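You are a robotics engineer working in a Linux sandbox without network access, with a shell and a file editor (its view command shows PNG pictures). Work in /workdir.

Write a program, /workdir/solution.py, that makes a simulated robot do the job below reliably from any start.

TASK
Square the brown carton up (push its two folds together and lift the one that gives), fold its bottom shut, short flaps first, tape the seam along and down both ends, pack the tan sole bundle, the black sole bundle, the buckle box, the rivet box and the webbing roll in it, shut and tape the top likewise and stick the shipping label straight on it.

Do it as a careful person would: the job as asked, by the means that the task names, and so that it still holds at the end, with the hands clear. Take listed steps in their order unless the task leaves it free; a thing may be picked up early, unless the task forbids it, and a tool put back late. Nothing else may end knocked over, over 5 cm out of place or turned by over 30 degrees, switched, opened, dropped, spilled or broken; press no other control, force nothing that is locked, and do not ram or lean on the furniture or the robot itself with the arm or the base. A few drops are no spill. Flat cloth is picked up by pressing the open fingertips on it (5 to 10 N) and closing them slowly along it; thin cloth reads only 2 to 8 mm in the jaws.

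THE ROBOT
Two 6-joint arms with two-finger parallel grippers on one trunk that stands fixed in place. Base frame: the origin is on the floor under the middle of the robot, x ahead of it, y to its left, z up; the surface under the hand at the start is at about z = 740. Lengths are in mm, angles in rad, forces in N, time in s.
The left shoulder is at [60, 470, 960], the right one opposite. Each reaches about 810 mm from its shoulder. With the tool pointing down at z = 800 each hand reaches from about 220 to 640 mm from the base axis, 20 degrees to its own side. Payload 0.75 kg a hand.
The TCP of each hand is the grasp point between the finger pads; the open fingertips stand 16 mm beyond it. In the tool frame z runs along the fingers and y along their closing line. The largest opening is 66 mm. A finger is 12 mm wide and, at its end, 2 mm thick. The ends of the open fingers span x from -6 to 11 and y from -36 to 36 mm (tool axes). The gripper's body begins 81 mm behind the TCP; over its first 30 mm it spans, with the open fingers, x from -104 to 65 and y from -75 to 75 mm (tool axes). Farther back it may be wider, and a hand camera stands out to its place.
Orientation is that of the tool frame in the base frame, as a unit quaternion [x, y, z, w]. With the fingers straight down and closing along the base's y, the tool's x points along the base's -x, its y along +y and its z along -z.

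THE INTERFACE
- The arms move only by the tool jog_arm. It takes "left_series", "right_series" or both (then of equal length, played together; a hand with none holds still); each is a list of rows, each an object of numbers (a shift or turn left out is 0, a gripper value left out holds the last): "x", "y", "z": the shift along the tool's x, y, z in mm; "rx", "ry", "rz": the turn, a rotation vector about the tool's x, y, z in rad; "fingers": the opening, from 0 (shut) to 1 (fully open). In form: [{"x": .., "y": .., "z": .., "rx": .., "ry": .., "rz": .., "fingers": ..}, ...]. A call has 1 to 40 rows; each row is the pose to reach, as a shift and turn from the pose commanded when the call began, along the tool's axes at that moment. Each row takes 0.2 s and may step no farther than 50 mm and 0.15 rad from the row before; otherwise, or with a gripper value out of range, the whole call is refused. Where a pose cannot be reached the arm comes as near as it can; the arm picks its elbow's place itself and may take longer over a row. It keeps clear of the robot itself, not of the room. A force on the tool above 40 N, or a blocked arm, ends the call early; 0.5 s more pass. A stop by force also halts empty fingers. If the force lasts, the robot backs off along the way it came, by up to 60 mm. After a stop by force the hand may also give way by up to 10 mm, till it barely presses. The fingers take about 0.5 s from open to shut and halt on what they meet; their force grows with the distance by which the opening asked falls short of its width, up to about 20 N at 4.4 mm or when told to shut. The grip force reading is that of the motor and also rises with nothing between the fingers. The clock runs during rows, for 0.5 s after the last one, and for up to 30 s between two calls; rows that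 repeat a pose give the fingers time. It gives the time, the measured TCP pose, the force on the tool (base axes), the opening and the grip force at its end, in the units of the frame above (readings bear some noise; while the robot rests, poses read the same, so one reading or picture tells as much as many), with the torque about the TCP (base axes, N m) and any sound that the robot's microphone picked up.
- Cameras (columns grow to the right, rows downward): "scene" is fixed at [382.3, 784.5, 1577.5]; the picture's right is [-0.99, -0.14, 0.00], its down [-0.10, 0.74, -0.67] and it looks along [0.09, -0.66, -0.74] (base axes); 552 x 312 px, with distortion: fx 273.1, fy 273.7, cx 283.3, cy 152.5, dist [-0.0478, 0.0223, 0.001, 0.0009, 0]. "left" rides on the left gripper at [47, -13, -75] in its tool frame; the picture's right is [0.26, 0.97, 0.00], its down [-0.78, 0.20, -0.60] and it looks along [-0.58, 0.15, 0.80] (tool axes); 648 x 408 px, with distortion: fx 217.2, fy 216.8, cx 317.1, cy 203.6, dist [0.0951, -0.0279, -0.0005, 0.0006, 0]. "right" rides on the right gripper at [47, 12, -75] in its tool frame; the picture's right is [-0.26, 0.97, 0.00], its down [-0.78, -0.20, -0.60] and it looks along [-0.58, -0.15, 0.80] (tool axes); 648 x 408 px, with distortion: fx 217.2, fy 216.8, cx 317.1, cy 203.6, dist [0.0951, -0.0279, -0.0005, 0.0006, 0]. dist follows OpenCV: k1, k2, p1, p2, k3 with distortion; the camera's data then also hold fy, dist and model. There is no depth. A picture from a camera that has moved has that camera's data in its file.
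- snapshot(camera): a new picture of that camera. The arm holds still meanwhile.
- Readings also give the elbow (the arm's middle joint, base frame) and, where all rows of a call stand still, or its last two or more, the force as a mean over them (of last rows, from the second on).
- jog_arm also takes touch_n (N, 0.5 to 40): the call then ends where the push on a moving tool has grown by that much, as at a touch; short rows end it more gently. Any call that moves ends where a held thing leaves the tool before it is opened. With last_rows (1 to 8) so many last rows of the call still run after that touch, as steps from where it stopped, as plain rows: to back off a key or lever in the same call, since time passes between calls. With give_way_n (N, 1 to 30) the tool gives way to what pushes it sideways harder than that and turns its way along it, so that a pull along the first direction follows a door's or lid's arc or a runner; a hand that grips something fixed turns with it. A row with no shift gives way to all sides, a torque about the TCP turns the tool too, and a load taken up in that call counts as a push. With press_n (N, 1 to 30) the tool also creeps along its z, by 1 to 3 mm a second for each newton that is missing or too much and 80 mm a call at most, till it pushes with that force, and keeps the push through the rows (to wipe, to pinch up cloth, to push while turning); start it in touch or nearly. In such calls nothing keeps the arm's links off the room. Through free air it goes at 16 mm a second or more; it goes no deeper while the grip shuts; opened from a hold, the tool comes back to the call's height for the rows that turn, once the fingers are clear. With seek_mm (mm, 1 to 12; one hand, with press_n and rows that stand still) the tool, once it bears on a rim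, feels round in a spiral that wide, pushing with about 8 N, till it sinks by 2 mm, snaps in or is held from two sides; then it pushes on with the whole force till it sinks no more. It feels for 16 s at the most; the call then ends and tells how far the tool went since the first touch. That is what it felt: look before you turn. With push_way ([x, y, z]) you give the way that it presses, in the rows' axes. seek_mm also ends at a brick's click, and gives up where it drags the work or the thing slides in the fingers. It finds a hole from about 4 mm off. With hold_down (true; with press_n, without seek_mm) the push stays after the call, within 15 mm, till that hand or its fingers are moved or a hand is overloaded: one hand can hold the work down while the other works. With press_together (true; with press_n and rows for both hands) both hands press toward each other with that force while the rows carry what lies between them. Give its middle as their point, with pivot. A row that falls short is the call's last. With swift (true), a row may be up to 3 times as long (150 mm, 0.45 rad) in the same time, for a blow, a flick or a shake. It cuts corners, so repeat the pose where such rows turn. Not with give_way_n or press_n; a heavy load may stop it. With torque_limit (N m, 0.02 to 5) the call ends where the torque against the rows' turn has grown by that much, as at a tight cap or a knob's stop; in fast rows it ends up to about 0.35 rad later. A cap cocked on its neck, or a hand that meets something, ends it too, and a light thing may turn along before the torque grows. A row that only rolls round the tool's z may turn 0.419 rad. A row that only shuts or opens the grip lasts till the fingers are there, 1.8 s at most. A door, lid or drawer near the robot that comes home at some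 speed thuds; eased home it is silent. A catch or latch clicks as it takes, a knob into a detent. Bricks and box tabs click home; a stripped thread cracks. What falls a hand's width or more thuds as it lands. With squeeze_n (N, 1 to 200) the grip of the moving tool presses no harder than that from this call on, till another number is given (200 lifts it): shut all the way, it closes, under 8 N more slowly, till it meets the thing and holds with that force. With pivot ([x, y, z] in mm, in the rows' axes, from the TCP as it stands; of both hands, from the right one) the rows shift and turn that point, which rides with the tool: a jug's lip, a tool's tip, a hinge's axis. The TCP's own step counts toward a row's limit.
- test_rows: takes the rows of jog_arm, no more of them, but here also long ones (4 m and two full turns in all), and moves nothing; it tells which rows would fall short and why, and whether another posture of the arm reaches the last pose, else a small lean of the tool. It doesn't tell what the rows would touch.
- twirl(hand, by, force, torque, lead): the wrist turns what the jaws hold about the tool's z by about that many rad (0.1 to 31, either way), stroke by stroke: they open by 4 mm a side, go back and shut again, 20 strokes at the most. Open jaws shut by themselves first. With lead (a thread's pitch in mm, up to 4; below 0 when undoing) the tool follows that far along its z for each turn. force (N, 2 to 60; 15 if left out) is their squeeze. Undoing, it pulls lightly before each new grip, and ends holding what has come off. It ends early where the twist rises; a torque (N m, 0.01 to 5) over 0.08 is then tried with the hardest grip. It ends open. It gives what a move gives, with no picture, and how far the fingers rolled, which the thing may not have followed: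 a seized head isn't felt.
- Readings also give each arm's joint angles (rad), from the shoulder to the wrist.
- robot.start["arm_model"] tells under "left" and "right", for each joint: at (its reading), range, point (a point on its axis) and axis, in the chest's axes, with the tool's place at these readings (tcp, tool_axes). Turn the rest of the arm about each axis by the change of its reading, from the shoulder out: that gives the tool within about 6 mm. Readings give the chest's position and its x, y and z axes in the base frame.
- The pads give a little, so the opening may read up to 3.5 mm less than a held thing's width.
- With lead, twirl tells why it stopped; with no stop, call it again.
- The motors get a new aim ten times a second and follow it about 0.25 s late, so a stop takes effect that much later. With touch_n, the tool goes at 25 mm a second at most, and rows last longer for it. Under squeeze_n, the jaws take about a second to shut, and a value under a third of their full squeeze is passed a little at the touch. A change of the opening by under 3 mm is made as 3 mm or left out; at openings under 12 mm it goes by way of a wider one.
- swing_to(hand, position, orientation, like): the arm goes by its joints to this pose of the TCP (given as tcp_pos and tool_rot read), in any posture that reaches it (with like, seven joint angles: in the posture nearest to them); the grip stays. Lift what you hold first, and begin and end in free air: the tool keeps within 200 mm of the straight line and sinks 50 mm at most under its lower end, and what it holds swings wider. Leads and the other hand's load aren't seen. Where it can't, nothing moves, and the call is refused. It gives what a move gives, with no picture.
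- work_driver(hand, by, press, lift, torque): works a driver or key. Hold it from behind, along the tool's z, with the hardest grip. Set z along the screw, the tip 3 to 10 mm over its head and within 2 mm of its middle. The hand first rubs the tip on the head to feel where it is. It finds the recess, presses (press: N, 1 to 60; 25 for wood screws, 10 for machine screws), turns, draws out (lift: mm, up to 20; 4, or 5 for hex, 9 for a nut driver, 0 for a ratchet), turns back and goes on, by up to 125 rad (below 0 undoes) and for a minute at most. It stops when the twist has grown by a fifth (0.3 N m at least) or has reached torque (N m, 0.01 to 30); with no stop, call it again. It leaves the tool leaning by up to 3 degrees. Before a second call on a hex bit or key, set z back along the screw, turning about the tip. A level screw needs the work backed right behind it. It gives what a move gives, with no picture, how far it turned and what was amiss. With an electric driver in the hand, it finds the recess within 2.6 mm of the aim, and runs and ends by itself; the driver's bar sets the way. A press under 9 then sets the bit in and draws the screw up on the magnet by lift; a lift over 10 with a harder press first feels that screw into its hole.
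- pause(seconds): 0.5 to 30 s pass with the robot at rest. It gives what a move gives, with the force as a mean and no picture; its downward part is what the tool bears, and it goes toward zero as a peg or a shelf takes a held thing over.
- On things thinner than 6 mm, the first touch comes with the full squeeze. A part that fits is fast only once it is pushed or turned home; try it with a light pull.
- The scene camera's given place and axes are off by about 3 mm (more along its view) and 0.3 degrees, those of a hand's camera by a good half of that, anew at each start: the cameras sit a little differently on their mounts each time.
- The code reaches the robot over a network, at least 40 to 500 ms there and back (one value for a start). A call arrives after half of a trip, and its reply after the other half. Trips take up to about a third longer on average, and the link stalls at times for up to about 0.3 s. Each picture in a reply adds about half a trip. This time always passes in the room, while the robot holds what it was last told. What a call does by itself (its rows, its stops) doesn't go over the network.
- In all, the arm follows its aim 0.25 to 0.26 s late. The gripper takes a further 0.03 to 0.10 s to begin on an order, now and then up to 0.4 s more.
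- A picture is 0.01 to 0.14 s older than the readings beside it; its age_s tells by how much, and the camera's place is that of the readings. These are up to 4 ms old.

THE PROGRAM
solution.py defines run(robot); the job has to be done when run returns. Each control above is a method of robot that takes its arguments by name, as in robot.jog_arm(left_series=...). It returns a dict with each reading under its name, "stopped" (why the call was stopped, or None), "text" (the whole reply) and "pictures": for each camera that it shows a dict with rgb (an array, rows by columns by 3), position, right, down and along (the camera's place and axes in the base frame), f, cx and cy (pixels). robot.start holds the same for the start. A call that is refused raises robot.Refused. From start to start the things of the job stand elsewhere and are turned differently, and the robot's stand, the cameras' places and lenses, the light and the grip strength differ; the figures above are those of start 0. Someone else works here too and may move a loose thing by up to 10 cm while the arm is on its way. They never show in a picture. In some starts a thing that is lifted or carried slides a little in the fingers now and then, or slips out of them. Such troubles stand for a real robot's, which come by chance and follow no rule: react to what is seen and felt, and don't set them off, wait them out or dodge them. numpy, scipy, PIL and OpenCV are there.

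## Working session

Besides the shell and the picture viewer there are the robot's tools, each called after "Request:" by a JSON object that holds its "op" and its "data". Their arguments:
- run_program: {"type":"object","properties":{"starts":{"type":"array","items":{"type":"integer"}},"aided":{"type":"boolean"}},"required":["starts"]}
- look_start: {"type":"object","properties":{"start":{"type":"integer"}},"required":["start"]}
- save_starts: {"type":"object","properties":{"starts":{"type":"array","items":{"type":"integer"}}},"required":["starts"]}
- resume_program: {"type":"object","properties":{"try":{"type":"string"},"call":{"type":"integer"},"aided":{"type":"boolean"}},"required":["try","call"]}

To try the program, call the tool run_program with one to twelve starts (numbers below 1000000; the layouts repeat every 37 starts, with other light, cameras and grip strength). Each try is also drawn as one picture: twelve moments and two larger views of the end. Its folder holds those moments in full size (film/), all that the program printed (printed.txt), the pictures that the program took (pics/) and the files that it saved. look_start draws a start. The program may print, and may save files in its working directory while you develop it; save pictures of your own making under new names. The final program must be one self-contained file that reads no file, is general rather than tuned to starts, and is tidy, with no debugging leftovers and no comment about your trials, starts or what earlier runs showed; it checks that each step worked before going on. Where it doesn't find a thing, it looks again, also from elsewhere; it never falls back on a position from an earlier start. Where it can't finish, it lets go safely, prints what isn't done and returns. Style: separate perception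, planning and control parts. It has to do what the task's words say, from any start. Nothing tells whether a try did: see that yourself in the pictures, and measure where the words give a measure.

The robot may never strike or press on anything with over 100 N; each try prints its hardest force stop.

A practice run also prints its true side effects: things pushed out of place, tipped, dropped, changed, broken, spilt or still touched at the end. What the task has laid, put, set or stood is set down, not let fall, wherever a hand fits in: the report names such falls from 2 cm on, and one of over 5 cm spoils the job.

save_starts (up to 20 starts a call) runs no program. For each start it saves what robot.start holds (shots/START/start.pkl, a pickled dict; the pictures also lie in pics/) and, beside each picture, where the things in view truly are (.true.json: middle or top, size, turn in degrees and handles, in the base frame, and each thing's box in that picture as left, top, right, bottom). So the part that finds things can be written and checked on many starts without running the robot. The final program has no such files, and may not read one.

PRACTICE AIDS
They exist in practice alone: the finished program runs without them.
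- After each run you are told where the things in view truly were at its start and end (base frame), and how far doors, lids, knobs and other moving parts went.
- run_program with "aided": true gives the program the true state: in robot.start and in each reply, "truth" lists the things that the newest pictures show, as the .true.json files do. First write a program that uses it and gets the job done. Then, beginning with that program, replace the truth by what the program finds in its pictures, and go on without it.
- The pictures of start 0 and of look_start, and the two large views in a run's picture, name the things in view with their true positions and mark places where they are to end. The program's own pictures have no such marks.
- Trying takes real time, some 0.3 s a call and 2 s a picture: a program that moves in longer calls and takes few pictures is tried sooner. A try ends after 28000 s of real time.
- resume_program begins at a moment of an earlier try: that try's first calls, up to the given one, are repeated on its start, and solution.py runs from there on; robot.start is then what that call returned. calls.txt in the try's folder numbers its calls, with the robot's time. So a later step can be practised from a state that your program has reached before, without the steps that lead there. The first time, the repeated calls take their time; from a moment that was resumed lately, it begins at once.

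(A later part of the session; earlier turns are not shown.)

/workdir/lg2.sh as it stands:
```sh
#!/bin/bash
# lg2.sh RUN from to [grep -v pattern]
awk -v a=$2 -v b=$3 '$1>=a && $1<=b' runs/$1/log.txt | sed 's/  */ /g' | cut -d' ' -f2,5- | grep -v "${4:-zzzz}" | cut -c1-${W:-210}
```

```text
truly, at the start (base frame, mm): tan sole bundle middle [402.0, -246.0, 768.0], turned -85.0 degrees; brown carton inside top [388.0, 87.0, 823.0], turned -83.0 degrees; black sole bundle middle [405.0, -335.0, 768.0], turned -85.0 degrees; buckle box middle [556.0, -232.0, 767.0], turned -92.0 degrees; rivet box middle [559.0, -310.0, 765.0], turned -92.0 degrees; webbing roll middle [547.0, -394.0, 761.0], turned -88.0 degrees; shipping label middle [519.0, 455.0, 824.0], turned -94.0 degrees; brown carton left bottom flap middle [342.0, 112.0, 748.0], turned to 0.0 degrees (shut 90.0, open 0.0); brown carton front bottom flap middle [342.0, 81.0, 742.0], turned to 0.0 degrees (shut 90.0, open 0.0); brown carton right bottom flap middle [370.0, -107.0, 745.0], turned to -0.0 degrees (shut 90.0, open 0.0); brown carton left wall middle [429.0, 123.0, 748.0], turned to 2.0 degrees (shut 90.0, open 0.0); brown carton back bottom flap middle [362.0, -77.0, 751.0], turned to 0.0 degrees (shut 90.0, open 0.0); brown carton right wall middle [457.0, -96.0, 745.0], turned to 2.0 degrees (shut 90.0, open 0.0); brown carton back wall middle [453.0, -66.0, 751.0], turned to 178.0 degrees (shut 90.0, open 0.0); sample board middle [469.0, -318.0, 744.0], turned -88.0 degrees; brown carton left top flap middle [516.0, 134.0, 748.0], turned to 0.0 degrees (shut 90.0, open 0.0)
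truly, at the end (base frame, mm): brown carton middle [445.0, -69.0, 792.0], turned -123.0 degrees; shipping label middle [340.0, -9.0, 845.0], turned -35.0 degrees; red tape gun middle [449.0, 311.0, 778.0], turned -2.0 degrees; tape and label board middle [449.0, 384.0, 744.0], turned -94.0 degrees; sample board middle [469.0, -319.0, 744.0], turned -88.0 degrees; label feeder middle [545.0, 453.0, 786.0], turned -94.0 degrees; brown carton right top flap middle [337.0, -85.0, 839.0], turned to 90.0 degrees (shut 90.0, open 0.0); brown carton right wall middle [315.0, -120.0, 792.0], turned to 89.8 degrees (shut 90.0, open 0.0); brown carton front top flap middle [410.0, -48.0, 843.0], turned to 90.3 degrees (shut 90.0, open 0.0); brown carton left top flap middle [414.0, 34.0, 839.0], turned to 90.0 degrees (shut 90.0, open 0.0); brown carton left wall middle [436.0, 69.0, 792.0], turned to 89.8 degrees (shut 90.0, open 0.0); brown carton back top flap middle [341.0, -4.0, 843.0], turned to 90.2 degrees (shut 90.0, open 0.0)
truly, parts that move: brown carton left bottom flap turns from 90 (shut) to 0 (open) degrees: 0 at the start, 0 to 134.1 on the way, 89.7 at the end; brown carton front bottom flap turns from 90 (shut) to 0 (open) degrees: 0 at the start, -1.5 to 90.3 on the way, 90.1 at the end; brown carton right bottom flap turns from 90 (shut) to 0 (open) degrees: -0 at the start, -0 to 138.5 on the way, 89.7 at the end; brown carton left wall turns from 90 (shut) to 0 (open) degrees: 2 at the start, 2 to 135 on the way, 89.8 at the end; brown carton back bottom flap turns from 90 (shut) to 0 (open) degrees: 0 at the start, -5.5 to 90.3 on the way, 90 at the end; brown carton right wall turns from 90 (shut) to 0 (open) degrees: 2 at the start, 2 to 135 on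 the way, 89.8 at the end; brown carton back wall turns from 90 (shut) to 0 (open) degrees: 178 at the start, 45 to 178 on the way, 90.2 at the end; brown carton left top flap turns from 90 (shut) to 0 (open) degrees: 0 at the start, 0 to 136 on the way, 90 at the end
792 finished

start 225: the program ran to its end; ended at 1703 s after 839 calls; force stops 0; side effects: none; picture: runs/086_start225/film.png
truly, at the start (base frame, mm): tan sole bundle middle [402.0, -287.0, 768.0], turned -89.0 degrees; brown carton inside top [408.0, 59.0, 823.0], turned -99.0 degrees; black sole bundle middle [398.0, -377.0, 768.0], turned -89.0 degrees; buckle box middle [557.0, -286.0, 767.0], turned -96.0 degrees; rivet box middle [554.0, -364.0, 765.0], turned -96.0 degrees; webbing roll middle [535.0, -446.0, 761.0], turned -92.0 degrees; shipping label middle [525.0, 410.0, 824.0], turned -90.0 degrees; sample board middle [464.0, -365.0, 744.0], turned -92.0 degrees; brown carton left bottom flap middle [370.0, 95.0, 748.0], turned to 0.0 degrees (shut 90.0, open 0.0); brown carton front bottom flap middle [362.0, 66.0, 742.0], turned to 0.0 degrees (shut 90.0, open 0.0); brown carton right wall middle [422.0, -136.0, 745.0], turned to 2.0 degrees (shut 90.0, open 0.0); brown carton left wall middle [457.0, 82.0, 748.0], turned to 2.0 degrees (shut 90.0, open 0.0); brown carton right top flap middle [509.0, -149.0, 745.0], turned to -0.0 degrees (shut 90.0, open 0.0); brown carton back wall middle [427.0, -106.0, 751.0], turned to 178.0 degrees (shut 90.0, open 0.0); red tape gun middle [454.0, 260.0, 778.0], turned 0.0 degrees; brown carton back top flap middle [517.0, -120.0, 751.0], turned to 0.0 degrees (shut 90.0, open 0.0)
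truly, at the end (base frame, mm): brown carton middle [448.0, -83.0, 792.0], turned -136.0 degrees; shipping label middle [361.0, 2.0, 845.0], turned -49.0 degrees; red tape gun middle [456.0, 262.0, 778.0], turned -1.0 degrees; tape and label board middle [460.0, 335.0, 744.0], turned -90.0 degrees; sample board middle [464.0, -365.0, 744.0], turned -92.0 degrees; label feeder middle [551.0, 410.0, 786.0], turned -90.0 degrees; brown carton right top flap middle [340.0, -73.0, 839.0], turned to 90.0 degrees (shut 90.0, open 0.0); brown carton right wall middle [311.0, -101.0, 792.0], turned to 90.0 degrees (shut 90.0, open 0.0); brown carton front top flap middle [420.0, -53.0, 843.0], turned to 90.3 degrees (shut 90.0, open 0.0); brown carton left top flap middle [443.0, 26.0, 839.0], turned to 90.0 degrees (shut 90.0, open 0.0); brown carton back top flap middle [363.0, 6.0, 843.0], turned to 90.2 degrees (shut 90.0, open 0.0); brown carton back wall middle [335.0, 36.0, 792.0], turned to 90.0 degrees (shut 90.0, open 0.0); brown carton left wall middle [472.0, 54.0, 792.0], turned to 90.0 degrees (shut 90.0, open 0.0)
truly, parts that move: brown carton left bottom flap turns from 90 (shut) to 0 (open) degrees: 0 at the start, 0 to 133 on the way, 89.7 at the end; brown carton front bottom flap turns from 90 (shut) to 0 (open) degrees: 0 at the start, -1.1 to 90.3 on the way, 90 at the end; brown carton right wall turns from 90 (shut) to 0 (open) degrees: 2 at the start, 2 to 92.4 on the way, 90 at the end; brown carton left wall turns from 90 (shut) to 0 (open) degrees: 2 at the start, 2 to 135 on the way, 90 at the end; brown carton right top flap turns from 90 (shut) to 0 (open) degrees: -0 at the start, -0 to 136.2 on the way, 90 at the end; brown carton back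 wall turns from 90 (shut) to 0 (open) degrees: 178 at the start, 45 to 178 on the way, 90 at the end; brown carton back top flap turns from 90 (shut) to 0 (open) degrees: 0 at the start, -76.7 to 90.3 on the way, 90.2 at the end; brown carton back bottom flap turns from 90 (shut) to 0 (open) degrees: 0 at the start, -5.1 to 90.3 on the way, 90 at the end
837 finished

start 226: the program ran to its end; ended at 1316 s after 719 calls; force stops 0; side effects: none; picture: runs/086_start226/film.png
truly, at the start (base frame, mm): tan sole bundle middle [456.0, -230.0, 768.0], turned -85.0 degrees; brown carton inside top [450.0, 99.0, 823.0], turned -88.0 degrees; black sole bundle middle [460.0, -320.0, 768.0], turned -85.0 degrees; buckle box middle [611.0, -216.0, 767.0], turned -92.0 degrees; rivet box middle [614.0, -294.0, 765.0], turned -92.0 degrees; webbing roll middle [602.0, -377.0, 761.0], turned -88.0 degrees; shipping label middle [571.0, 454.0, 824.0], turned -92.0 degrees; label feeder middle [597.0, 453.0, 786.0], turned -92.0 degrees
truly, at the end (base frame, mm): brown carton middle [446.0, -72.0, 792.0], turned -132.0 degrees; shipping label middle [353.0, 5.0, 845.0], turned -45.0 degrees; red tape gun middle [505.0, 311.0, 778.0], turned -3.0 degrees; tape and label board middle [503.0, 382.0, 744.0], turned -92.0 degrees; brown carton right top flap middle [336.0, -71.0, 839.0], turned to 90.0 degrees (shut 90.0, open 0.0); sample board middle [524.0, -303.0, 744.0], turned -88.0 degrees; brown carton right wall middle [309.0, -101.0, 792.0], turned to 89.0 degrees (shut 90.0, open 0.0); label feeder middle [597.0, 453.0, 786.0], turned -92.0 degrees; brown carton front top flap middle [415.0, -45.0, 843.0], turned to 90.3 degrees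 (shut 90.0, open 0.0); brown carton left top flap middle [432.0, 34.0, 839.0], turned to 90.0 degrees (shut 90.0, open 0.0); brown carton back top flap middle [353.0, 8.0, 843.0], turned to 90.2 degrees (shut 90.0, open 0.0); brown carton left wall middle [459.0, 65.0, 792.0], turned to 89.0 degrees (shut 90.0, open 0.0); brown carton back wall middle [323.0, 36.0, 792.0], turned to 91.0 degrees (shut 90.0, open 0.0)
truly, parts that move: brown carton left bottom flap turns from 90 (shut) to 0 (open) degrees: 0 at the start, -0.3 to 131.4 on the way, 89.7 at the end; brown carton left wall turns from 90 (shut) to 0 (open) degrees: 2 at the start, 2 to 135 on the way, 89 at the end; brown carton front bottom flap turns from 90 (shut) to 0 (open) degrees: 0 at the start, -1.2 to 90.3 on the way, 90.1 at the end; brown carton right bottom flap turns from 90 (shut) to 0 (open) degrees: -0 at the start, -0.1 to 139.3 on the way, 89.7 at the end; brown carton back bottom flap turns from 90 (shut) to 0 (open) degrees: 0 at the start, -6.3 to 90.3 on the way, 90 at the end; brown carton right wall turns from 90 (shut) to 0 (open) degrees: 2 at the start, 2 to 92.3 on the way, 89 at the end; brown carton back wall turns from 90 (shut) to 0 (open) degrees: 178 at the start, 45 to 178 on the way, 91 at the end; brown carton left top flap turns from 90 (shut) to 0 (open) degrees: 0 at the start, 0 to 135.5 on the way, 90 at the end
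717 finished

start 229: the program ran to its end; ended at 1389 s after 797 calls; force stops 0; side effects: none; picture: runs/086_start229/film.png
truly, at the start (base frame, mm): brown carton middle [413.0, 151.0, 742.0], turned -92.0 degrees; tan sole bundle middle [364.0, -173.0, 768.0], turned -88.0 degrees; brown carton inside top [368.0, 152.0, 823.0], turned -92.0 degrees; black sole bundle middle [363.0, -263.0, 768.0], turned -88.0 degrees; buckle box middle [519.0, -167.0, 767.0], turned -95.0 degrees; rivet box middle [519.0, -245.0, 765.0], turned -95.0 degrees; webbing roll middle [503.0, -328.0, 761.0], turned -91.0 degrees; shipping label middle [525.0, 510.0, 824.0], turned -90.0 degrees; brown carton left bottom flap middle [326.0, 183.0, 748.0], turned to 0.0 degrees (shut 90.0, open 0.0); brown carton front bottom flap middle [322.0, 153.0, 742.0], turned to 0.0 degrees (shut 90.0, open 0.0); brown carton left wall middle [414.0, 181.0, 748.0], turned to 2.0 degrees (shut 90.0, open 0.0); brown carton back bottom flap middle [317.0, -6.0, 751.0], turned to 0.0 degrees (shut 90.0, open 0.0); brown carton back wall middle [408.0, -9.0, 751.0], turned to 178.0 degrees (shut 90.0, open 0.0); brown carton left top flap middle [501.0, 178.0, 748.0], turned to 0.0 degrees (shut 90.0, open 0.0); brown carton front top flap middle [504.0, 148.0, 742.0], turned to 0.0 degrees (shut 90.0, open 0.0); brown carton back top flap middle [500.0, -12.0, 751.0], turned to 0.0 degrees (shut 90.0, open 0.0)
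truly, at the end (base frame, mm): brown carton middle [453.0, -27.0, 792.0], turned -130.0 degrees; shipping label middle [358.0, 44.0, 845.0], turned -43.0 degrees; red tape gun middle [460.0, 371.0, 778.0], turned 1.0 degrees; tape and label board middle [460.0, 435.0, 744.0], turned -90.0 degrees; sample board middle [429.0, -249.0, 744.0], turned -91.0 degrees; label feeder middle [551.0, 510.0, 786.0], turned -90.0 degrees; brown carton left top flap middle [436.0, 79.0, 839.0], turned to 90.0 degrees (shut 90.0, open 0.0); brown carton back top flap middle [358.0, 50.0, 843.0], turned to 90.2 degrees (shut 90.0, open 0.0); brown carton left wall middle [462.0, 110.0, 792.0], turned to 89.1 degrees (shut 90.0, open 0.0); brown carton back wall middle [327.0, 76.0, 792.0], turned to 90.9 degrees (shut 90.0, open 0.0); brown carton right top flap middle [344.0, -30.0, 839.0], turned to 90.0 degrees (shut 90.0, open 0.0); brown carton right wall middle [318.0, -61.0, 792.0], turned to 89.1 degrees (shut 90.0, open 0.0); brown carton front top flap middle [422.0, -1.0, 843.0], turned to 90.3 degrees (shut 90.0, open 0.0)
truly, parts that move: brown carton left bottom flap turns from 90 (shut) to 0 (open) degrees: 0 at the start, 0 to 136 on the way, 89.7 at the end; brown carton front bottom flap turns from 90 (shut) to 0 (open) degrees: 0 at the start, -1.4 to 90.3 on the way, 90 at the end; brown carton left wall turns from 90 (shut) to 0 (open) degrees: 2 at the start, 2 to 135 on the way, 89.1 at the end; brown carton back bottom flap turns from 90 (shut) to 0 (open) degrees: 0 at the start, -4.9 to 90.3 on the way, 90 at the end; brown carton back wall turns from 90 (shut) to 0 (open) degrees: 178 at the start, 45 to 178 on the way, 90.9 at the end; brown carton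 left top flap turns from 90 (shut) to 0 (open) degrees: 0 at the start, 0 to 135.3 on the way, 90 at the end; brown carton front top flap turns from 90 (shut) to 0 (open) degrees: 0 at the start, -80.9 to 90.3 on the way, 90.3 at the end; brown carton back top flap turns from 90 (shut) to 0 (open) degrees: 0 at the start, -78 to 90.3 on the way, 90.2 at the end
795 finished

start 232: the program ran to its end; ended at 1580 s after 881 calls; force stops 1, the hardest at 42 N; side effects: none; picture: runs/086_start232/film.png
truly, at the start (base frame, mm): tan sole bundle middle [428.0, -230.0, 768.0], turned -96.0 degrees; brown carton inside top [373.0, 99.0, 823.0], turned -87.0 degrees; black sole bundle middle [414.0, -319.0, 768.0], turned -96.0 degrees; buckle box middle [582.0, -246.0, 767.0], turned -103.0 degrees; rivet box middle [570.0, -323.0, 765.0], turned -103.0 degrees; webbing roll middle [543.0, -403.0, 761.0], turned -99.0 degrees; shipping label middle [516.0, 463.0, 824.0], turned -87.0 degrees; brown carton left bottom flap middle [329.0, 126.0, 748.0], turned to 0.0 degrees (shut 90.0, open 0.0); brown carton front bottom flap middle [326.0, 96.0, 742.0], turned to 0.0 degrees (shut 90.0, open 0.0); brown carton left wall middle [416.0, 131.0, 748.0], turned to 2.0 degrees (shut 90.0, open 0.0); brown carton back bottom flap middle [335.0, -64.0, 751.0], turned to 0.0 degrees (shut 90.0, open 0.0); brown carton left top flap middle [503.0, 136.0, 748.0], turned to 0.0 degrees (shut 90.0, open 0.0); brown carton front top flap middle [509.0, 106.0, 742.0], turned to 0.0 degrees (shut 90.0, open 0.0); brown carton back wall middle [426.0, -59.0, 751.0], turned to 178.0 degrees (shut 90.0, open 0.0); red tape gun middle [453.0, 309.0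, 778.0], turned 3.0 degrees; brown carton back top flap middle [517.0, -54.0, 751.0], turned to 0.0 degrees (shut 90.0, open 0.0)
truly, at the end (base frame, mm): brown carton middle [515.0, 142.0, 909.0], turned -148.0 degrees; brown carton inside top [534.0, 110.0, 824.0], turned -148.0 degrees; shipping label middle [517.0, 463.0, 824.0], turned -87.0 degrees; brown carton front top flap middle [473.0, 208.0, 884.0], turned to 52.4 degrees (shut 90.0, open 0.0); brown carton right top flap middle [424.0, 152.0, 833.0], turned to 87.3 degrees (shut 90.0, open 0.0); tape and label board middle [456.0, 384.0, 744.0], turned -87.0 degrees; red tape gun middle [495.0, 315.0, 781.0], turned 5.0 degrees; sample board middle [481.0, -314.0, 744.0], turned -99.0 degrees; label feeder middle [543.0, 464.0, 786.0], turned -87.0 degrees; brown carton back top flap middle [458.0, 232.0, 751.0], turned to -5.8 degrees (shut 90.0, open 0.0); brown carton right wall middle [415.0, 89.0, 828.0], turned to 89.9 degrees (shut 90.0, open 0.0); brown carton front bottom flap middle [539.0, 102.0, 864.0], turned to 89.9 degrees (shut 90.0, open 0.0); brown carton right bottom flap middle [474.0, 71.0, 824.0], turned to 89.7 degrees (shut 90.0, open 0.0); brown carton back wall middle [506.0, 155.0, 746.0], turned to 90.1 degrees (shut 90.0, open 0.0); brown carton back bottom flap middle [535.0, 109.0, 782.0], turned to 89.9 degrees (shut 90.0, open 0.0)
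truly, parts that move: brown carton left bottom flap turns from 90 (shut) to 0 (open) degrees: 0 at the start, 0 to 134.3 on the way, 89.7 at the end; brown carton front bottom flap turns from 90 (shut) to 0 (open) degrees: 0 at the start, -1.3 to 90.3 on the way, 89.9 at the end; brown carton left wall turns from 90 (shut) to 0 (open) degrees: 2 at the start, 2 to 135 on the way, 89.9 at the end; brown carton back bottom flap turns from 90 (shut) to 0 (open) degrees: 0 at the start, -5.6 to 90.3 on the way, 89.9 at the end; brown carton left top flap turns from 90 (shut) to 0 (open) degrees: 0 at the start, 0 to 134.2 on the way, 87.3 at the end; brown carton front top flap turns from 90 (shut) to 0 (open) degrees: 0 at the start, -76.9 to 90.3 on the way, 52.4 at the end; brown carton back wall turns from 90 (shut) to 0 (open) degrees: 178 at the start, 45 to 178 on the way, 90.1 at the end; brown carton back top flap turns from 90 (shut) to 0 (open) degrees: 0 at the start, -79.6 to 90.3 on the way, -5.8 at the end
768 Trouble: the gun has twisted in the fingers
831 Trouble: the roller does not get over the edge
850 Trouble: the carton is not to be made out
874 Trouble: the carton is not to be made out
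879 GAVE UP taping the top

start 233: the program ran to its end; ended at 1673 s after 780 calls; force stops 0; side effects: none; picture: runs/086_start233/film.png
truly, at the start (base frame, mm): brown carton middle [364.0, 94.0, 742.0], turned -93.0 degrees; tan sole bundle middle [387.0, -232.0, 768.0], turned -91.0 degrees; brown carton inside top [319.0, 96.0, 823.0], turned -93.0 degrees; black sole bundle middle [380.0, -322.0, 768.0], turned -91.0 degrees; buckle box middle [542.0, -235.0, 767.0], turned -98.0 degrees; rivet box middle [536.0, -313.0, 765.0], turned -98.0 degrees; webbing roll middle [516.0, -395.0, 761.0], turned -94.0 degrees; shipping label middle [490.0, 457.0, 824.0], turned -91.0 degrees; brown carton left wall middle [366.0, 124.0, 748.0], turned to 2.0 degrees (shut 90.0, open 0.0); brown carton left bottom flap middle [278.0, 129.0, 748.0], turned to 0.0 degrees (shut 90.0, open 0.0); brown carton front bottom flap middle [273.0, 99.0, 742.0], turned to 0.0 degrees (shut 90.0, open 0.0); brown carton left top flap middle [453.0, 119.0, 748.0], turned to 0.0 degrees (shut 90.0, open 0.0); brown carton front top flap middle [455.0, 89.0, 742.0], turned to 0.0 degrees (shut 90.0, open 0.0); red tape gun middle [415.0, 309.0, 778.0], turned -1.0 degrees; brown carton back wall middle [356.0, -66.0, 751.0], turned to 178.0 degrees (shut 90.0, open 0.0); brown carton back bottom flap middle [265.0, -61.0, 751.0], turned to 0.0 degrees (shut 90.0, open 0.0)
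truly, at the end (base frame, mm): brown carton middle [448.0, -70.0, 792.0], turned -132.0 degrees; shipping label middle [355.0, 6.0, 845.0], turned -45.0 degrees; red tape gun middle [424.0, 317.0, 778.0], turned 0.0 degrees; tape and label board middle [423.0, 383.0, 744.0], turned -91.0 degrees; label feeder middle [516.0, 456.0, 786.0], turned -91.0 degrees; sample board middle [446.0, -312.0, 744.0], turned -94.0 degrees; brown carton right top flap middle [340.0, -69.0, 839.0], turned to 90.0 degrees (shut 90.0, open 0.0); brown carton right wall middle [313.0, -99.0, 792.0], turned to 90.0 degrees (shut 90.0, open 0.0); brown carton front top flap middle [418.0, -43.0, 843.0], turned to 90.3 degrees (shut 90.0, open 0.0); brown carton left top flap middle [434.0, 38.0, 839.0], turned to 90.0 degrees (shut 90.0, open 0.0); brown carton back top flap middle [356.0, 12.0, 843.0], turned to 90.2 degrees (shut 90.0, open 0.0); brown carton left wall middle [461.0, 68.0, 792.0], turned to 90.0 degrees (shut 90.0, open 0.0); brown carton back wall middle [326.0, 39.0, 792.0], turned to 90.0 degrees (shut 90.0, open 0.0)
truly, parts that move: brown carton left wall turns from 90 (shut) to 0 (open) degrees: 2 at the start, 2 to 135 on the way, 90 at the end; brown carton left bottom flap turns from 90 (shut) to 0 (open) degrees: 0 at the start, 0 to 130.6 on the way, 89.8 at the end; brown carton front bottom flap turns from 90 (shut) to 0 (open) degrees: 0 at the start, -0.6 to 90.3 on the way, 90 at the end; brown carton left top flap turns from 90 (shut) to 0 (open) degrees: 0 at the start, 0 to 135 on the way, 90 at the end; brown carton front top flap turns from 90 (shut) to 0 (open) degrees: 0 at the start, -76.5 to 90.3 on the way, 90.3 at the end; brown carton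 back wall turns from 90 (shut) to 0 (open) degrees: 178 at the start, 45 to 178 on the way, 90 at the end; brown carton back bottom flap turns from 90 (shut) to 0 (open) degrees: 0 at the start, -5.7 to 90.3 on the way, 90 at the end; brown carton right wall turns from 90 (shut) to 0 (open) degrees: 2 at the start, 2 to 92.7 on the way, 90 at the end
778 finished
```

```bash
cd /workdir && for s in 166 221 212 183 222 223 224 225 226 229 232 233; do echo -n "$s: "; grep -h " > \| == \|TROUBLE" runs/086_start$s/log.txt | awk '{if($4=="==") printf "|%s ",$5; else if ($4=="TROUBLE") printf "!! "; else printf "%s ", substr($5,1,4) (substr($5,1,4)=="fold"?substr($5,6,1):"")}'; echo; done; grep -h "tape" runs/086_start{222,224,225,233,229,221}/log.txt | cut -c1-120
```

```text
166: |0 |1 shif open stan |2 folds folds foldl |3 bend pick put_ |4 flip |5 bend |6 pick put_ |7 pick put_ |8 pick put_ |9 pick put_ |10 pick put_ |11 bend folds folds foldl foldl !! reco foldl !! reco foldl !! reco foldl !! reco 
221: |0 |1 shif open stan |2 folds folds foldl |3 bend pick put_ |4 flip |5 bend |6 pick put_ |7 pick put_ |8 pick look look look put_ |9 pick put_ |10 pick put_ |11 bend folds folds foldl |12 bend pick put_ |13 peel lay_ wipe 
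212: |0 |1 shif open stan |2 folds folds foldl |3 bend pick put_ |4 flip |5 bend |6 pick put_ |7 pick put_ |8 pick put_ |9 pick put_ |10 pick put_ |11 bend folds folds foldl |12 bend pick !! reco pick look !! reco pick look !! reco pick look !! reco 
183: |0 |1 shif open stan |2 folds folds foldl |3 bend pick put_ |4 flip |5 stan bend |6 pick put_ |7 pick put_ |8 pick put_ |9 pick put_ |10 pick put_ |11 bend folds folds foldl |12 bend pick put_ |13 peel lay_ wipe 
222: |0 |1 shif open stan |2 folds folds foldl |3 bend pick put_ pick put_ |4 flip |5 bend |6 pick put_ |7 pick put_ |8 pick put_ |9 pick !! reco pick look put_ |10 pick put_ |11 bend folds folds foldl |12 bend pick put_ |13 peel lay_ wipe 
223: |0 |1 open stan |2 folds folds foldl |3 bend pick put_ |4 flip |5 bend |6 pick put_ |7 pick put_ |8 pick put_ |9 pick put_ |10 pick put_ |11 bend folds folds foldl |12 bend pick put_ |13 peel lay_ wipe 
224: |0 |1 open stan |2 folds folds foldl |3 bend pick put_ pick put_ |4 flip |5 bend |6 pick put_ |7 pick put_ |8 pick put_ |9 pick put_ |10 pick put_ |11 bend folds folds foldl |12 bend pick put_ |13 peel lay_ wipe 
225: |0 look |1 shif open stan |2 folds folds foldl |3 bend pick put_ pick put_ |4 flip |5 stan bend |6 pick put_ |7 pick put_ |8 pick put_ |9 pick look put_ |10 pick put_ |11 bend folds folds foldl |12 bend pick put_ |13 peel lay_ wipe 
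226: |0 |1 shif open stan |2 folds folds foldl |3 bend pick put_ |4 flip |5 bend |6 pick put_ |7 pick put_ |8 pick put_ |9 pick put_ |10 pick put_ |11 bend folds folds foldl |12 bend pick put_ |13 peel lay_ wipe 
229: |0 |1 shif open stan |2 folds folds foldl |3 bend pick put_ |4 flip |5 stan bend |6 pick put_ |7 pick put_ |8 pick look look put_ |9 pick put_ |10 pick put_ |11 bend folds folds foldl |12 bend pick put_ |13 peel lay_ wipe 
232: |0 |1 shif open stan |2 folds folds foldl |3 bend pick put_ pick put_ |4 flip |5 bend |6 pick put_ |7 pick put_ |8 pick put_ |9 pick put_ |10 pick put_ |11 bend folds folds foldl |12 bend pick put_ pick !! reco put_ pick !! reco put_ !! reco put_ !! reco 
233: |0 |1 shif open stan |2 folds folds foldl |3 bend pick put_ pick put_ |4 flip |5 bend |6 pick put_ |7 pick put_ |8 pick put_ |9 pick put_ |10 pick put_ |11 bend folds folds foldl |12 bend pick put_ |13 peel lay_ wipe 
 301  583s 11.2m    tape 0.9 1.0 0.0 0.4 0.7 0.7 0.7 0.7 0.7 0.7 0.7 0.7 0.7 0.4 0.4
 301  583s 11.2m    tape 0.9 1.0 0.0 0.4 0.7 0.7 0.7 0.7 0.7 0.7 0.7 0.7 0.7 0.4 0.4
 369  730s 14.5m    tape 0.9 0.9 0.6 0.7 0.7 0.7 0.7 0.7 0.7 0.7 0.7 0.7 0.7 0.4 0.4
 369  730s 14.5m    tape 0.9 0.9 0.6 0.7 0.7 0.7 0.7 0.7 0.7 0.7 0.7 0.7 0.7 0.4 0.4
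 773 1457s 30.5m    tape 0.8 0.9 0.6 0.6 0.7 0.7 0.7 0.7 0.7 0.7 0.7 0.7 0.7 0.4 0.3
 773 1457s 30.5m    tape 0.8 0.9 0.6 0.6 0.7 0.7 0.7 0.7 0.7 0.7 0.7 0.7 0.7 0.4 0.3
 302  602s 11.7m    tape 0.9 0.9 0.0 -0.0 0.6 0.8 0.7 0.7 0.7 0.7 0.7 0.7 0.7 0.4 0.4
 302  602s 11.7m    tape 0.9 0.9 0.0 -0.0 0.6 0.8 0.7 0.7 0.7 0.7 0.7 0.7 0.7 0.4 0.4
 373  756s 15.0m    tape 1.0 1.0 0.6 0.7 0.7 0.7 0.7 0.7 0.7 0.7 0.7 0.7 0.7 0.4 0.4
 373  756s 15.0m    tape 1.0 1.0 0.6 0.7 0.7 0.7 0.7 0.7 0.7 0.7 0.7 0.7 0.7 0.4 0.4
 745 1455s 30.6m    tape 0.8 0.9 0.5 0.6 0.7 0.7 0.7 0.7 0.7 0.7 0.7 0.7 0.7 0.3 0.3
 745 1455s 30.6m    tape 0.8 0.9 0.5 0.6 0.7 0.7 0.7 0.7 0.7 0.7 0.7 0.7 0.7 0.3 0.3
 332  651s 12.5m    tape 0.8 0.9 0.7 0.0 0.3 0.7 0.7 0.7 0.7 0.7 0.7 0.7 0.7 0.4 0.3
 332  651s 12.5m    tape 0.8 0.9 0.7 0.0 0.3 0.7 0.7 0.7 0.7 0.7 0.7 0.7 0.7 0.4 0.3
 400  806s 15.9m    tape 0.8 0.9 0.7 0.7 0.7 0.7 0.7 0.7 0.7 0.7 0.7 0.7 0.7 0.4 0.4
 400  806s 15.9m    tape 0.8 0.9 0.7 0.7 0.7 0.7 0.7 0.7 0.7 0.7 0.7 0.7 0.7 0.4 0.4
 790 1564s 32.5m    tape 0.8 0.8 0.8 0.8 0.8 0.8 0.8 0.8 0.8 0.8 0.8 0.7 0.7 0.3 0.2
 790 1564s 32.5m    tape 0.8 0.8 0.8 0.8 0.8 0.8 0.8 0.8 0.8 0.8 0.8 0.7 0.7 0.3 0.2
 299  631s 12.1m    tape 0.8 0.9 0.8 0.0 -0.0 -0.0 -0.0 0.6 0.8 0.8 0.8 0.8 0.8 0.3 0.3
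 299  631s 12.1m    tape 0.8 0.9 0.8 0.0 -0.0 -0.0 -0.0 0.6 0.8 0.8 0.8 0.8 0.8 0.3 0.3
 369  794s 15.6m    tape 0.8 0.9 0.8 0.8 0.8 0.8 0.8 0.8 0.8 0.8 0.8 0.8 0.8 0.3 0.3
 369  794s 15.6m    tape 0.8 0.9 0.8 0.8 0.8 0.8 0.8 0.8 0.8 0.8 0.8 0.8 0.8 0.3 0.3
 734 1536s 32.2m    tape 0.6 0.7 0.8 0.8 0.8 0.8 0.8 0.8 0.8 0.8 0.8 0.8 0.8 0.3 0.3
 734 1536s 32.2m    tape 0.6 0.7 0.8 0.8 0.8 0.8 0.8 0.8 0.8 0.8 0.8 0.8 0.8 0.3 0.3
 340  581s 11.6m    tape 0.9 0.9 0.8 0.8 0.8 0.8 0.8 0.8 0.8 0.8 0.8 0.8 0.8 0.4 0.3
 340  581s 11.6m    tape 0.9 0.9 0.8 0.8 0.8 0.8 0.8 0.8 0.8 0.8 0.8 0.8 0.8 0.4 0.3
 746 1248s 27.1m    tape 0.8 0.8 0.8 0.8 0.8 0.8 0.8 0.8 0.8 0.8 0.8 0.8 0.8 0.4 0.4
 746 1248s 27.1m    tape 0.8 0.8 0.8 0.8 0.8 0.8 0.8 0.8 0.8 0.8 0.8 0.8 0.8 0.4 0.4
 334  626s 12.2m    tape 0.9 0.9 0.7 0.7 0.7 0.7 0.7 0.7 0.7 0.7 0.7 0.7 0.7 0.4 0.3
 334  626s 12.2m    tape 0.9 0.9 0.7 0.7 0.7 0.7 0.7 0.7 0.7 0.7 0.7 0.7 0.7 0.4 0.3
 734 1354s 28.4m    tape 0.8 0.8 0.6 0.6 0.7 0.7 0.8 0.7 0.7 0.7 0.7 0.7 0.7 0.3 0.3
 734 1354s 28.4m    tape 0.8 0.8 0.6 0.6 0.7 0.7 0.8 0.7 0.7 0.7 0.7 0.7 0.7 0.3 0.3
```

```bash
cd /workdir && W=190 ./lg2.sh 086_start232 735 850 'share\|refine' | head -70
```

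```text
736 > put_back left
741 INHAND gun [-4. -3. 7.] tilt 5 w 21.7
745 grip l tip[442 286 776] lag[ 7 -2 10] F[0 0 2] w46
746 done U 383,-13 h48.4 sh90 f53 l87 b53 r87
752 SEEN U 384,-15 h49.0 sh90 f52 l90 b90 r90 (0.80) TRUE U 383,-13 h48.4 sh90 f53 l87 b53 r87
752 > pick_up left gun
757 turn 20
757 turn 20
762 grip l tip[442 285 767] lag[ 2 -3 1] F[-2 1 4] w22
763 INHAND gun [11. -3. 8.] tilt 87 w 21.7
764 done U 383,-13 h48.4 sh90 f53 l87 b53 r87
766 gun None TRUE 13 -3
768 gun None TRUE 13 -4
768 TROUBLE the gun has twisted in the fingers ['tape_seam', 'check_gun']
768 > recover
770 grip r tip[ 383 49 1100] lag[-2 1 0] F[-1 -1 2] w66
772 held U 382,-13 h48.4 sh90 f53 l87 b53 r87 l tip[ 403 265 1069] lag[-2 2 -3] F[ 4 -1 -4] w22 r tip[ 396 2 1111] lag[-1 1 -2] F[4 3 1] w66
772 > put_back left
776 INHAND gun [ 6. -3. 8.] tilt 10 w 21.7
780 grip l tip[444 288 768] lag[5 0 2] F[ 1 -1 -2] w46
781 done U 383,-13 h48.4 sh90 f53 l87 b53 r87
781 done U 383,-13 h48.4 sh90 f53 l87 b53 r87
787 SEEN U 384,-15 h48.9 sh90 f52 l90 b52 r90 (0.88) TRUE U 383,-13 h48.4 sh90 f53 l87 b53 r87
787 > pick_up left gun
792 turn 20
792 turn 20
799 grip l tip[441 289 766] lag[0 1 0] F[-3 1 4] w22
800 INHAND gun [14. -3. 8.] tilt 88 w 21.7
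801 done U 383,-13 h48.4 sh90 f53 l87 b53 r87
803 gun None TRUE 16 -0
805 gun None TRUE 16 -1
816 INHAND gun [18. -1. 11.] tilt 92 w 21.7
819 roller [-127. 2. -45.] lean -0 lag[-1. 2. -2.] F[-5. -6. -5.] w21.7 TRUE [-127. -1. -65.] lean -1 U 383,-13 h48.4 sh90 f90 l90 b90 r90
820 !! heard: rip
820 roller [-110. -4. -44.] lean -1 lag[15. -4. -1.] F[-8. -5. -4.] w22.6 TRUE [-125. -6. -67.] lean 3 U 383,-13 h48.4 sh90 f90 l90 b90 r90
821 !! heard: rip, snap, rip
821 roller [-108. -5. -18.] lean -1 lag[17. -5. 2.] F[-5. -1. -8.] w22.6 TRUE [-124. -7. -42.] lean 3 U 383,-13 h48.4 sh90 f90 l90 b90 r90
822 !! heard: rip
822 roller [-107. -6. 4.] lean -1 lag[19. -6. 2.] F[-3. 0. -7.] w22.6 TRUE [-124. -8. -20.] lean 3 U 383,-13 h48.4 sh90 f90 l90 b90 r90
823 roller [-112. 2. 16.] lean 3 lag[ 0. 2. -2.] F[-6. -6. -5.] w22.0 TRUE [-125. 0. -6.] lean 6 U 383,-13 h48.4 sh90 f90 l90 b90 r90
824 roller [-112. 6. 17.] lean 6 lag[-16. 6. -2.] F[-8. -6. -4.] w22.0 TRUE [-126. 5. -4.] lean 8 U 383,-13 h48.4 sh90 f90 l90 b90 r90
825 roller [-111. 12. 4.] lean 6 lag[-15. 12. -11.] F[-2. 1. -3.] w22.0 TRUE [-125. 7. -18.] lean 9 U 383,-13 h48.4 sh90 f90 l90 b90 r90
826 roller [-102. 20. -4.] lean 7 lag[-32. 20. -19.] F[-9. -7. -5.] w22.9 TRUE [-125. 13. -26.] lean 12 U 383,-13 h48.4 sh90 f90 l90 b90 r90
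827 roller [-113. 2. 30.] lean 6 lag[-5. 2. 6.] F[ 4. 6. -5.] w21.7 TRUE [-122. -0. 6.] lean 7 U 383,-13 h48.4 sh90 f90 l90 b90 r90
828 !! heard: rip
828 roller [-113. 7. 24.] lean 7 lag[-29. 7. 5.] F[-8. -6. -3.] w22.0 TRUE [-125. 7. 1.] lean 9 U 383,-13 h48.4 sh90 f90 l90 b90 r90
829 !! heard: rip
829 roller [-112. 16. 3.] lean 7 lag[-28. 16. -11.] F[-4. 2. -2.] w22.0 TRUE [-124. 11. -20.] lean 9 U 383,-13 h48.4 sh90 f90 l90 b90 r90
830 roller [-102. 20. -4.] lean 7 lag[-32. 20. -18.] F[-10. -5. -5.] w22.6 TRUE [-124. 13. -27.] lean 12 U 383,-13 h48.4 sh90 f90 l90 b90 r90
831 roller [-115. 3. 29.] lean 6 lag[-7. 3. 5.] F[ 4. 4. -6.] w21.7 TRUE [-122. 1. 4.] lean 7 U 383,-13 h48.4 sh90 f90 l90 b90 r90
831 TROUBLE the roller does not get over the edge ['tape_seam', 'run', 'up']
831 > recover
834 grip r tip[430 34 904] lag[ 2 -3 -3] F[ 0 0 -2] w66
836 INHAND gun [22. -2. 14.] tilt 93 w 21.7
836 held U 383,-12 h48.4 sh90 f53 l87 b53 r87 l tip[ 305 -118 1048] lag[-4 -1 7] F[-1 4 -5] w22 r tip[435 1 941] lag[0 0 0] F[ 5 4 -1] w66
836 > put_back left
837 INHAND gun [11. -3. 26.] tilt 112 w 21.7
837 !! heard: snap
840 INHAND gun [ 3. 0. 35.] tilt 79 w 22.6
840 !! stops so far: 1, the hardest at 42 N / stopped in row 27 (left hand): the force on the tool passed its limit at 42 N (the readings are from after the stop); the commanded pose is now 
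840 done T 502,148 h124.0 sh90 tilt177 up172
841 INHAND gun [ 9. 5. 34.] tilt 66 w 22.6
845 SEEN U 485,119 h53.4 sh90 f50 l-30 b50 r90 (0.15) TRUE T 511,142 h124.0 sh90 tilt174 up171
845 SEEN U 485,119 h53.4 sh90 f50 l-30 b50 r90 (0.15) TRUE T 511,142 h124.0 sh90 tilt174 up171
850 SEEN U 441,120 h45.3 sh91 f50 l-30 b50 r90 (0.14) TRUE T 511,143 h124.1 sh90 tilt174 up171
850 SEEN U 442,123 h42.4 sh91 f52 l-30 b52 r90 (0.16) TRUE T 511,143 h124.1 sh90 tilt174 up171
850 TROUBLE the carton is not to be made out ['tape_seam', 'is_shut', '<genexpr>', 'inspect']
850 > recover
```

```bash
cd /workdir && W=175 ./lg2.sh 086_start232 690 736 'share\|refine\|turn' | cut -c1-175; grep -n "def gun_in_hand" -A22 src/percept.py; grep -n "^def refine" -A25 src/percept.py
```

```text
690 gun None TRUE 10 8
692 gun [ 9. 0. -3.] TRUE 10 10
707 roller [-126. 1. -43.] lean 0 lag[-1. 1. -0.] F[-6. -5. -5.] w21.7 TRUE [-127. -6. -45.] lean -0 U 383,-13 h48.3 sh90 f90 l90 b90 r90
708 !! heard: rip
708 roller [-110. -3. -41.] lean -1 lag[15. -3. 2.] F[-9. -5. -4.] w22.6 TRUE [-127. -10. -46.] lean 4 U 383,-13 h48.3 sh90 f90 l90 b90 r90
709 !! heard: rip
709 roller [-105. -5. -16.] lean -1 lag[21. -5. 4.] F[-6. -1. -8.] w22.9 TRUE [-125. -10. -21.] lean 4 U 383,-13 h48.3 sh90 f90 l90 b90 r90
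710 !! heard: rip
710 roller [-105. -8. 10.] lean -1 lag[21. -8. 8.] F[-4. -2. -5.] w22.9 TRUE [-122. -12. 4.] lean 3 U 383,-13 h48.3 sh90 f90 l90 b90 r90
711 roller [-100. -3. 18.] lean 3 lag[12. -3. 0.] F[-6. -7. -3.] w21.7 TRUE [-106. -7. 14.] lean 4 U 383,-13 h48.3 sh90 f90 l90 b90 r90
712 roller [-97. 2. 18.] lean 5 lag[-1. 2. -1.] F[-5. -6. -3.] w21.7 TRUE [-101. -3. 15.] lean 5 U 383,-13 h48.3 sh90 f90 l90 b90 r90
713 roller [-99. 1. 19.] lean 6 lag[-3. 1. 4.] F[-3. -2. 6.] w21.7 TRUE [-101. -3. 15.] lean 5 U 383,-13 h48.3 sh90 f90 l90 b90 r90
714 roller [-78. 3. 18.] lean 6 lag[-8. 3. 4.] F[-4. -4. 4.] w21.7 TRUE [-83. 0. 14.] lean 7 U 383,-13 h48.3 sh90 f90 l90 b90 r90
721 !! heard: snap
721 roller [91. -0. 17.] lean 34 lag[ 1. -0. 3.] F[-2. 4. 3.] w21.7 TRUE [86. -0. 15.] lean 35 U 383,-13 h48.3 sh90 f90 l90 b90 r90
722 roller [110. 2. 14.] lean 59 lag[ 2. 2. -1.] F[-3. 4. 2.] w21.7 TRUE [104. 1. 13.] lean 59 U 383,-13 h48.3 sh90 f90 l90 b90 r90
723 roller [127. 1. 7.] lean 72 lag[ 7. 1. -4.] F[-3. 4. -2.] w21.7 TRUE [121. 1. 7.] lean 72 U 383,-13 h48.3 sh90 f53 l90 b90 r90
724 INHAND gun [ 4. -1. 4.] tilt 89 w 21.7
724 roller [137. -1. -5.] lean 76 lag[ 3. -1. 7.] F[-3. 4. -3.] w21.7 TRUE [131. -1. -7.] lean 75 U 383,-13 h48.3 sh90 f53 l90 b90 r90
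725 roller [131. -2. -8.] lean 76 lag[ 6. -2. 4.] F[ 3. -4. -7.] w21.7 TRUE [128. -1. -11.] lean 75 U 383,-13 h48.3 sh90 f53 l90 b90 r90
726 roller [127. 1. -14.] lean 76 lag[ 1. 1. -2.] F[10. -4. -6.] w22.3 TRUE [127. -0. -24.] lean 72 U 383,-13 h48.3 sh90 f53 l90 b90 r90
727 roller [125. -1. -34.] lean 76 lag[-0. -1. 2.] F[ 5. 5. -1.] w22.3 TRUE [127. -1. -48.] lean 71 U 383,-13 h48.4 sh90 f53 l90 b90 r90
728 roller [125. -0. -39.] lean 76 lag[-1. -0. 2.] F[ 5. 3. -1.] w22.3 TRUE [128. -1. -54.] lean 70 U 383,-13 h48.4 sh90 f53 l90 b90 r90
729 roller [115. -0. -36.] lean 50 lag[-11. -0. 4.] F[ 5. -5. -6.] w22.9 TRUE [128. 0. -49.] lean 44 U 383,-13 h48.4 sh90 f53 l90 b90 r90
730 roller [121. -6. -29.] lean 43 lag[-4. -6. 13.] F[ 7. -6. -4.] w22.9 TRUE [136. -2. -41.] lean 36 U 383,-13 h48.4 sh90 f59 l90 b90 r90
731 roller [120. -3. -30.] lean 38 lag[-7. -3. 12.] F[ 6. -5. -5.] w22.9 TRUE [135. -2. -40.] lean 32 U 383,-13 h48.4 sh90 f71 l90 b90 r90
732 roller [121. -5. -29.] lean 33 lag[-8. -5. 12.] F[ 5. -6. -4.] w22.9 TRUE [135. -2. -38.] lean 27 U 383,-13 h48.4 sh90 f77 l90 b90 r90
733 roller [120. -3. -30.] lean 28 lag[-11. -3. 11.] F[ 5. -6. -4.] w22.9 TRUE [137. -2. -37.] lean 22 U 383,-13 h48.4 sh90 f82 l90 b90 r90
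734 roller [159. 1. -35.] lean 26 lag[2. 1. 6.] F[-2. 4. -4.] w22.9 TRUE [175. 1. -41.] lean 20 U 383,-13 h48.4 sh90 f53 l90 b90 r90
736 > put_back left
512:def gun_in_hand(views, T):
513-    """The pose of the held gun, which may have slid or twisted between the fingers, or None if it is not near T."""
514-    def slid(p):
515-        return T @ shift(p[0] - 175, 0, p[1]) @ ry(p[2]) @ shift(175)
516-
517-    def model(p):
518-        roll = [block(slid(p) @ shift(-107, 60) @ rz(turn), (-53.5, -9.4, -24), (53.5, 9.4, 24)) for turn in range(0, 180, 20)]
519-        return [('orange', roll), looks_of('gun', slid(p))[1]]
520-
521-    p, tally = fit(views, model, np.zeros(3), vec(5, 3, 5), (16, 10, 6, 3, 3))
522-    looked, agreed = tally.sum(axis=(0, 1))
523-    return slid(p) if agreed >= max(10, 0.27 * looked) else None
524-
525-
526-def search_things(views, names, bench, middle):
527-    """The poses of those of the named things that show within reach of a place."""
528-    views = [view.without(bench.carton.solids()) for view in views]
529-    found = search_goods(views, names, middle, bench.things(*names))
530-    if 'gun' in names:
531-        found['gun'] = search_gun(views, middle)
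532-    if 'label' in names:
533-        found['label'] = search_label(views, bench.boards['left'])
534-    found = {name: refine(views, name, bench.grounded(name, T)) for name, T in found.items() if T is not None}
502:def refine(views, name, T, reaches=(10, 6, 3, 3)):
503-    """The pose of one of the goods, the gun or the label near a guess, or None if it is not there."""
504-    for lit in (views, [view.brightened() for view in views]):
505-        change, tally = fit(lit, lambda change: looks_of(name, moved_by(T, change)), np.zeros(3), vec(8, 8, 6), reaches)
506-        looked, agreed = tally.sum(axis=(0, 1))
507-        if agreed >= max(6, 0.3 * looked):
508-            return moved_by(T, change)
509-    return None
510-
511-
512-def gun_in_hand(views, T):
513-    """The pose of the held gun, which may have slid or twisted between the fingers, or None if it is not near T."""
514-    def slid(p):
515-        return T @ shift(p[0] - 175, 0, p[1]) @ ry(p[2]) @ shift(175)
516-
517-    def model(p):
518-        roll = [block(slid(p) @ shift(-107, 60) @ rz(turn), (-53.5, -9.4, -24), (53.5, 9.4, 24)) for turn in range(0, 180, 20)]
519-        return [('orange', roll), looks_of('gun', slid(p))[1]]
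520-
521-    p, tally = fit(views, model, np.zeros(3), vec(5, 3, 5), (16, 10, 6, 3, 3))
522-    looked, agreed = tally.sum(axis=(0, 1))
523-    return slid(p) if agreed >= max(10, 0.27 * looked) else None
524-
525-
526-def search_things(views, names, bench, middle):
527-    """The poses of those of the named things that show within reach of a place."""
```

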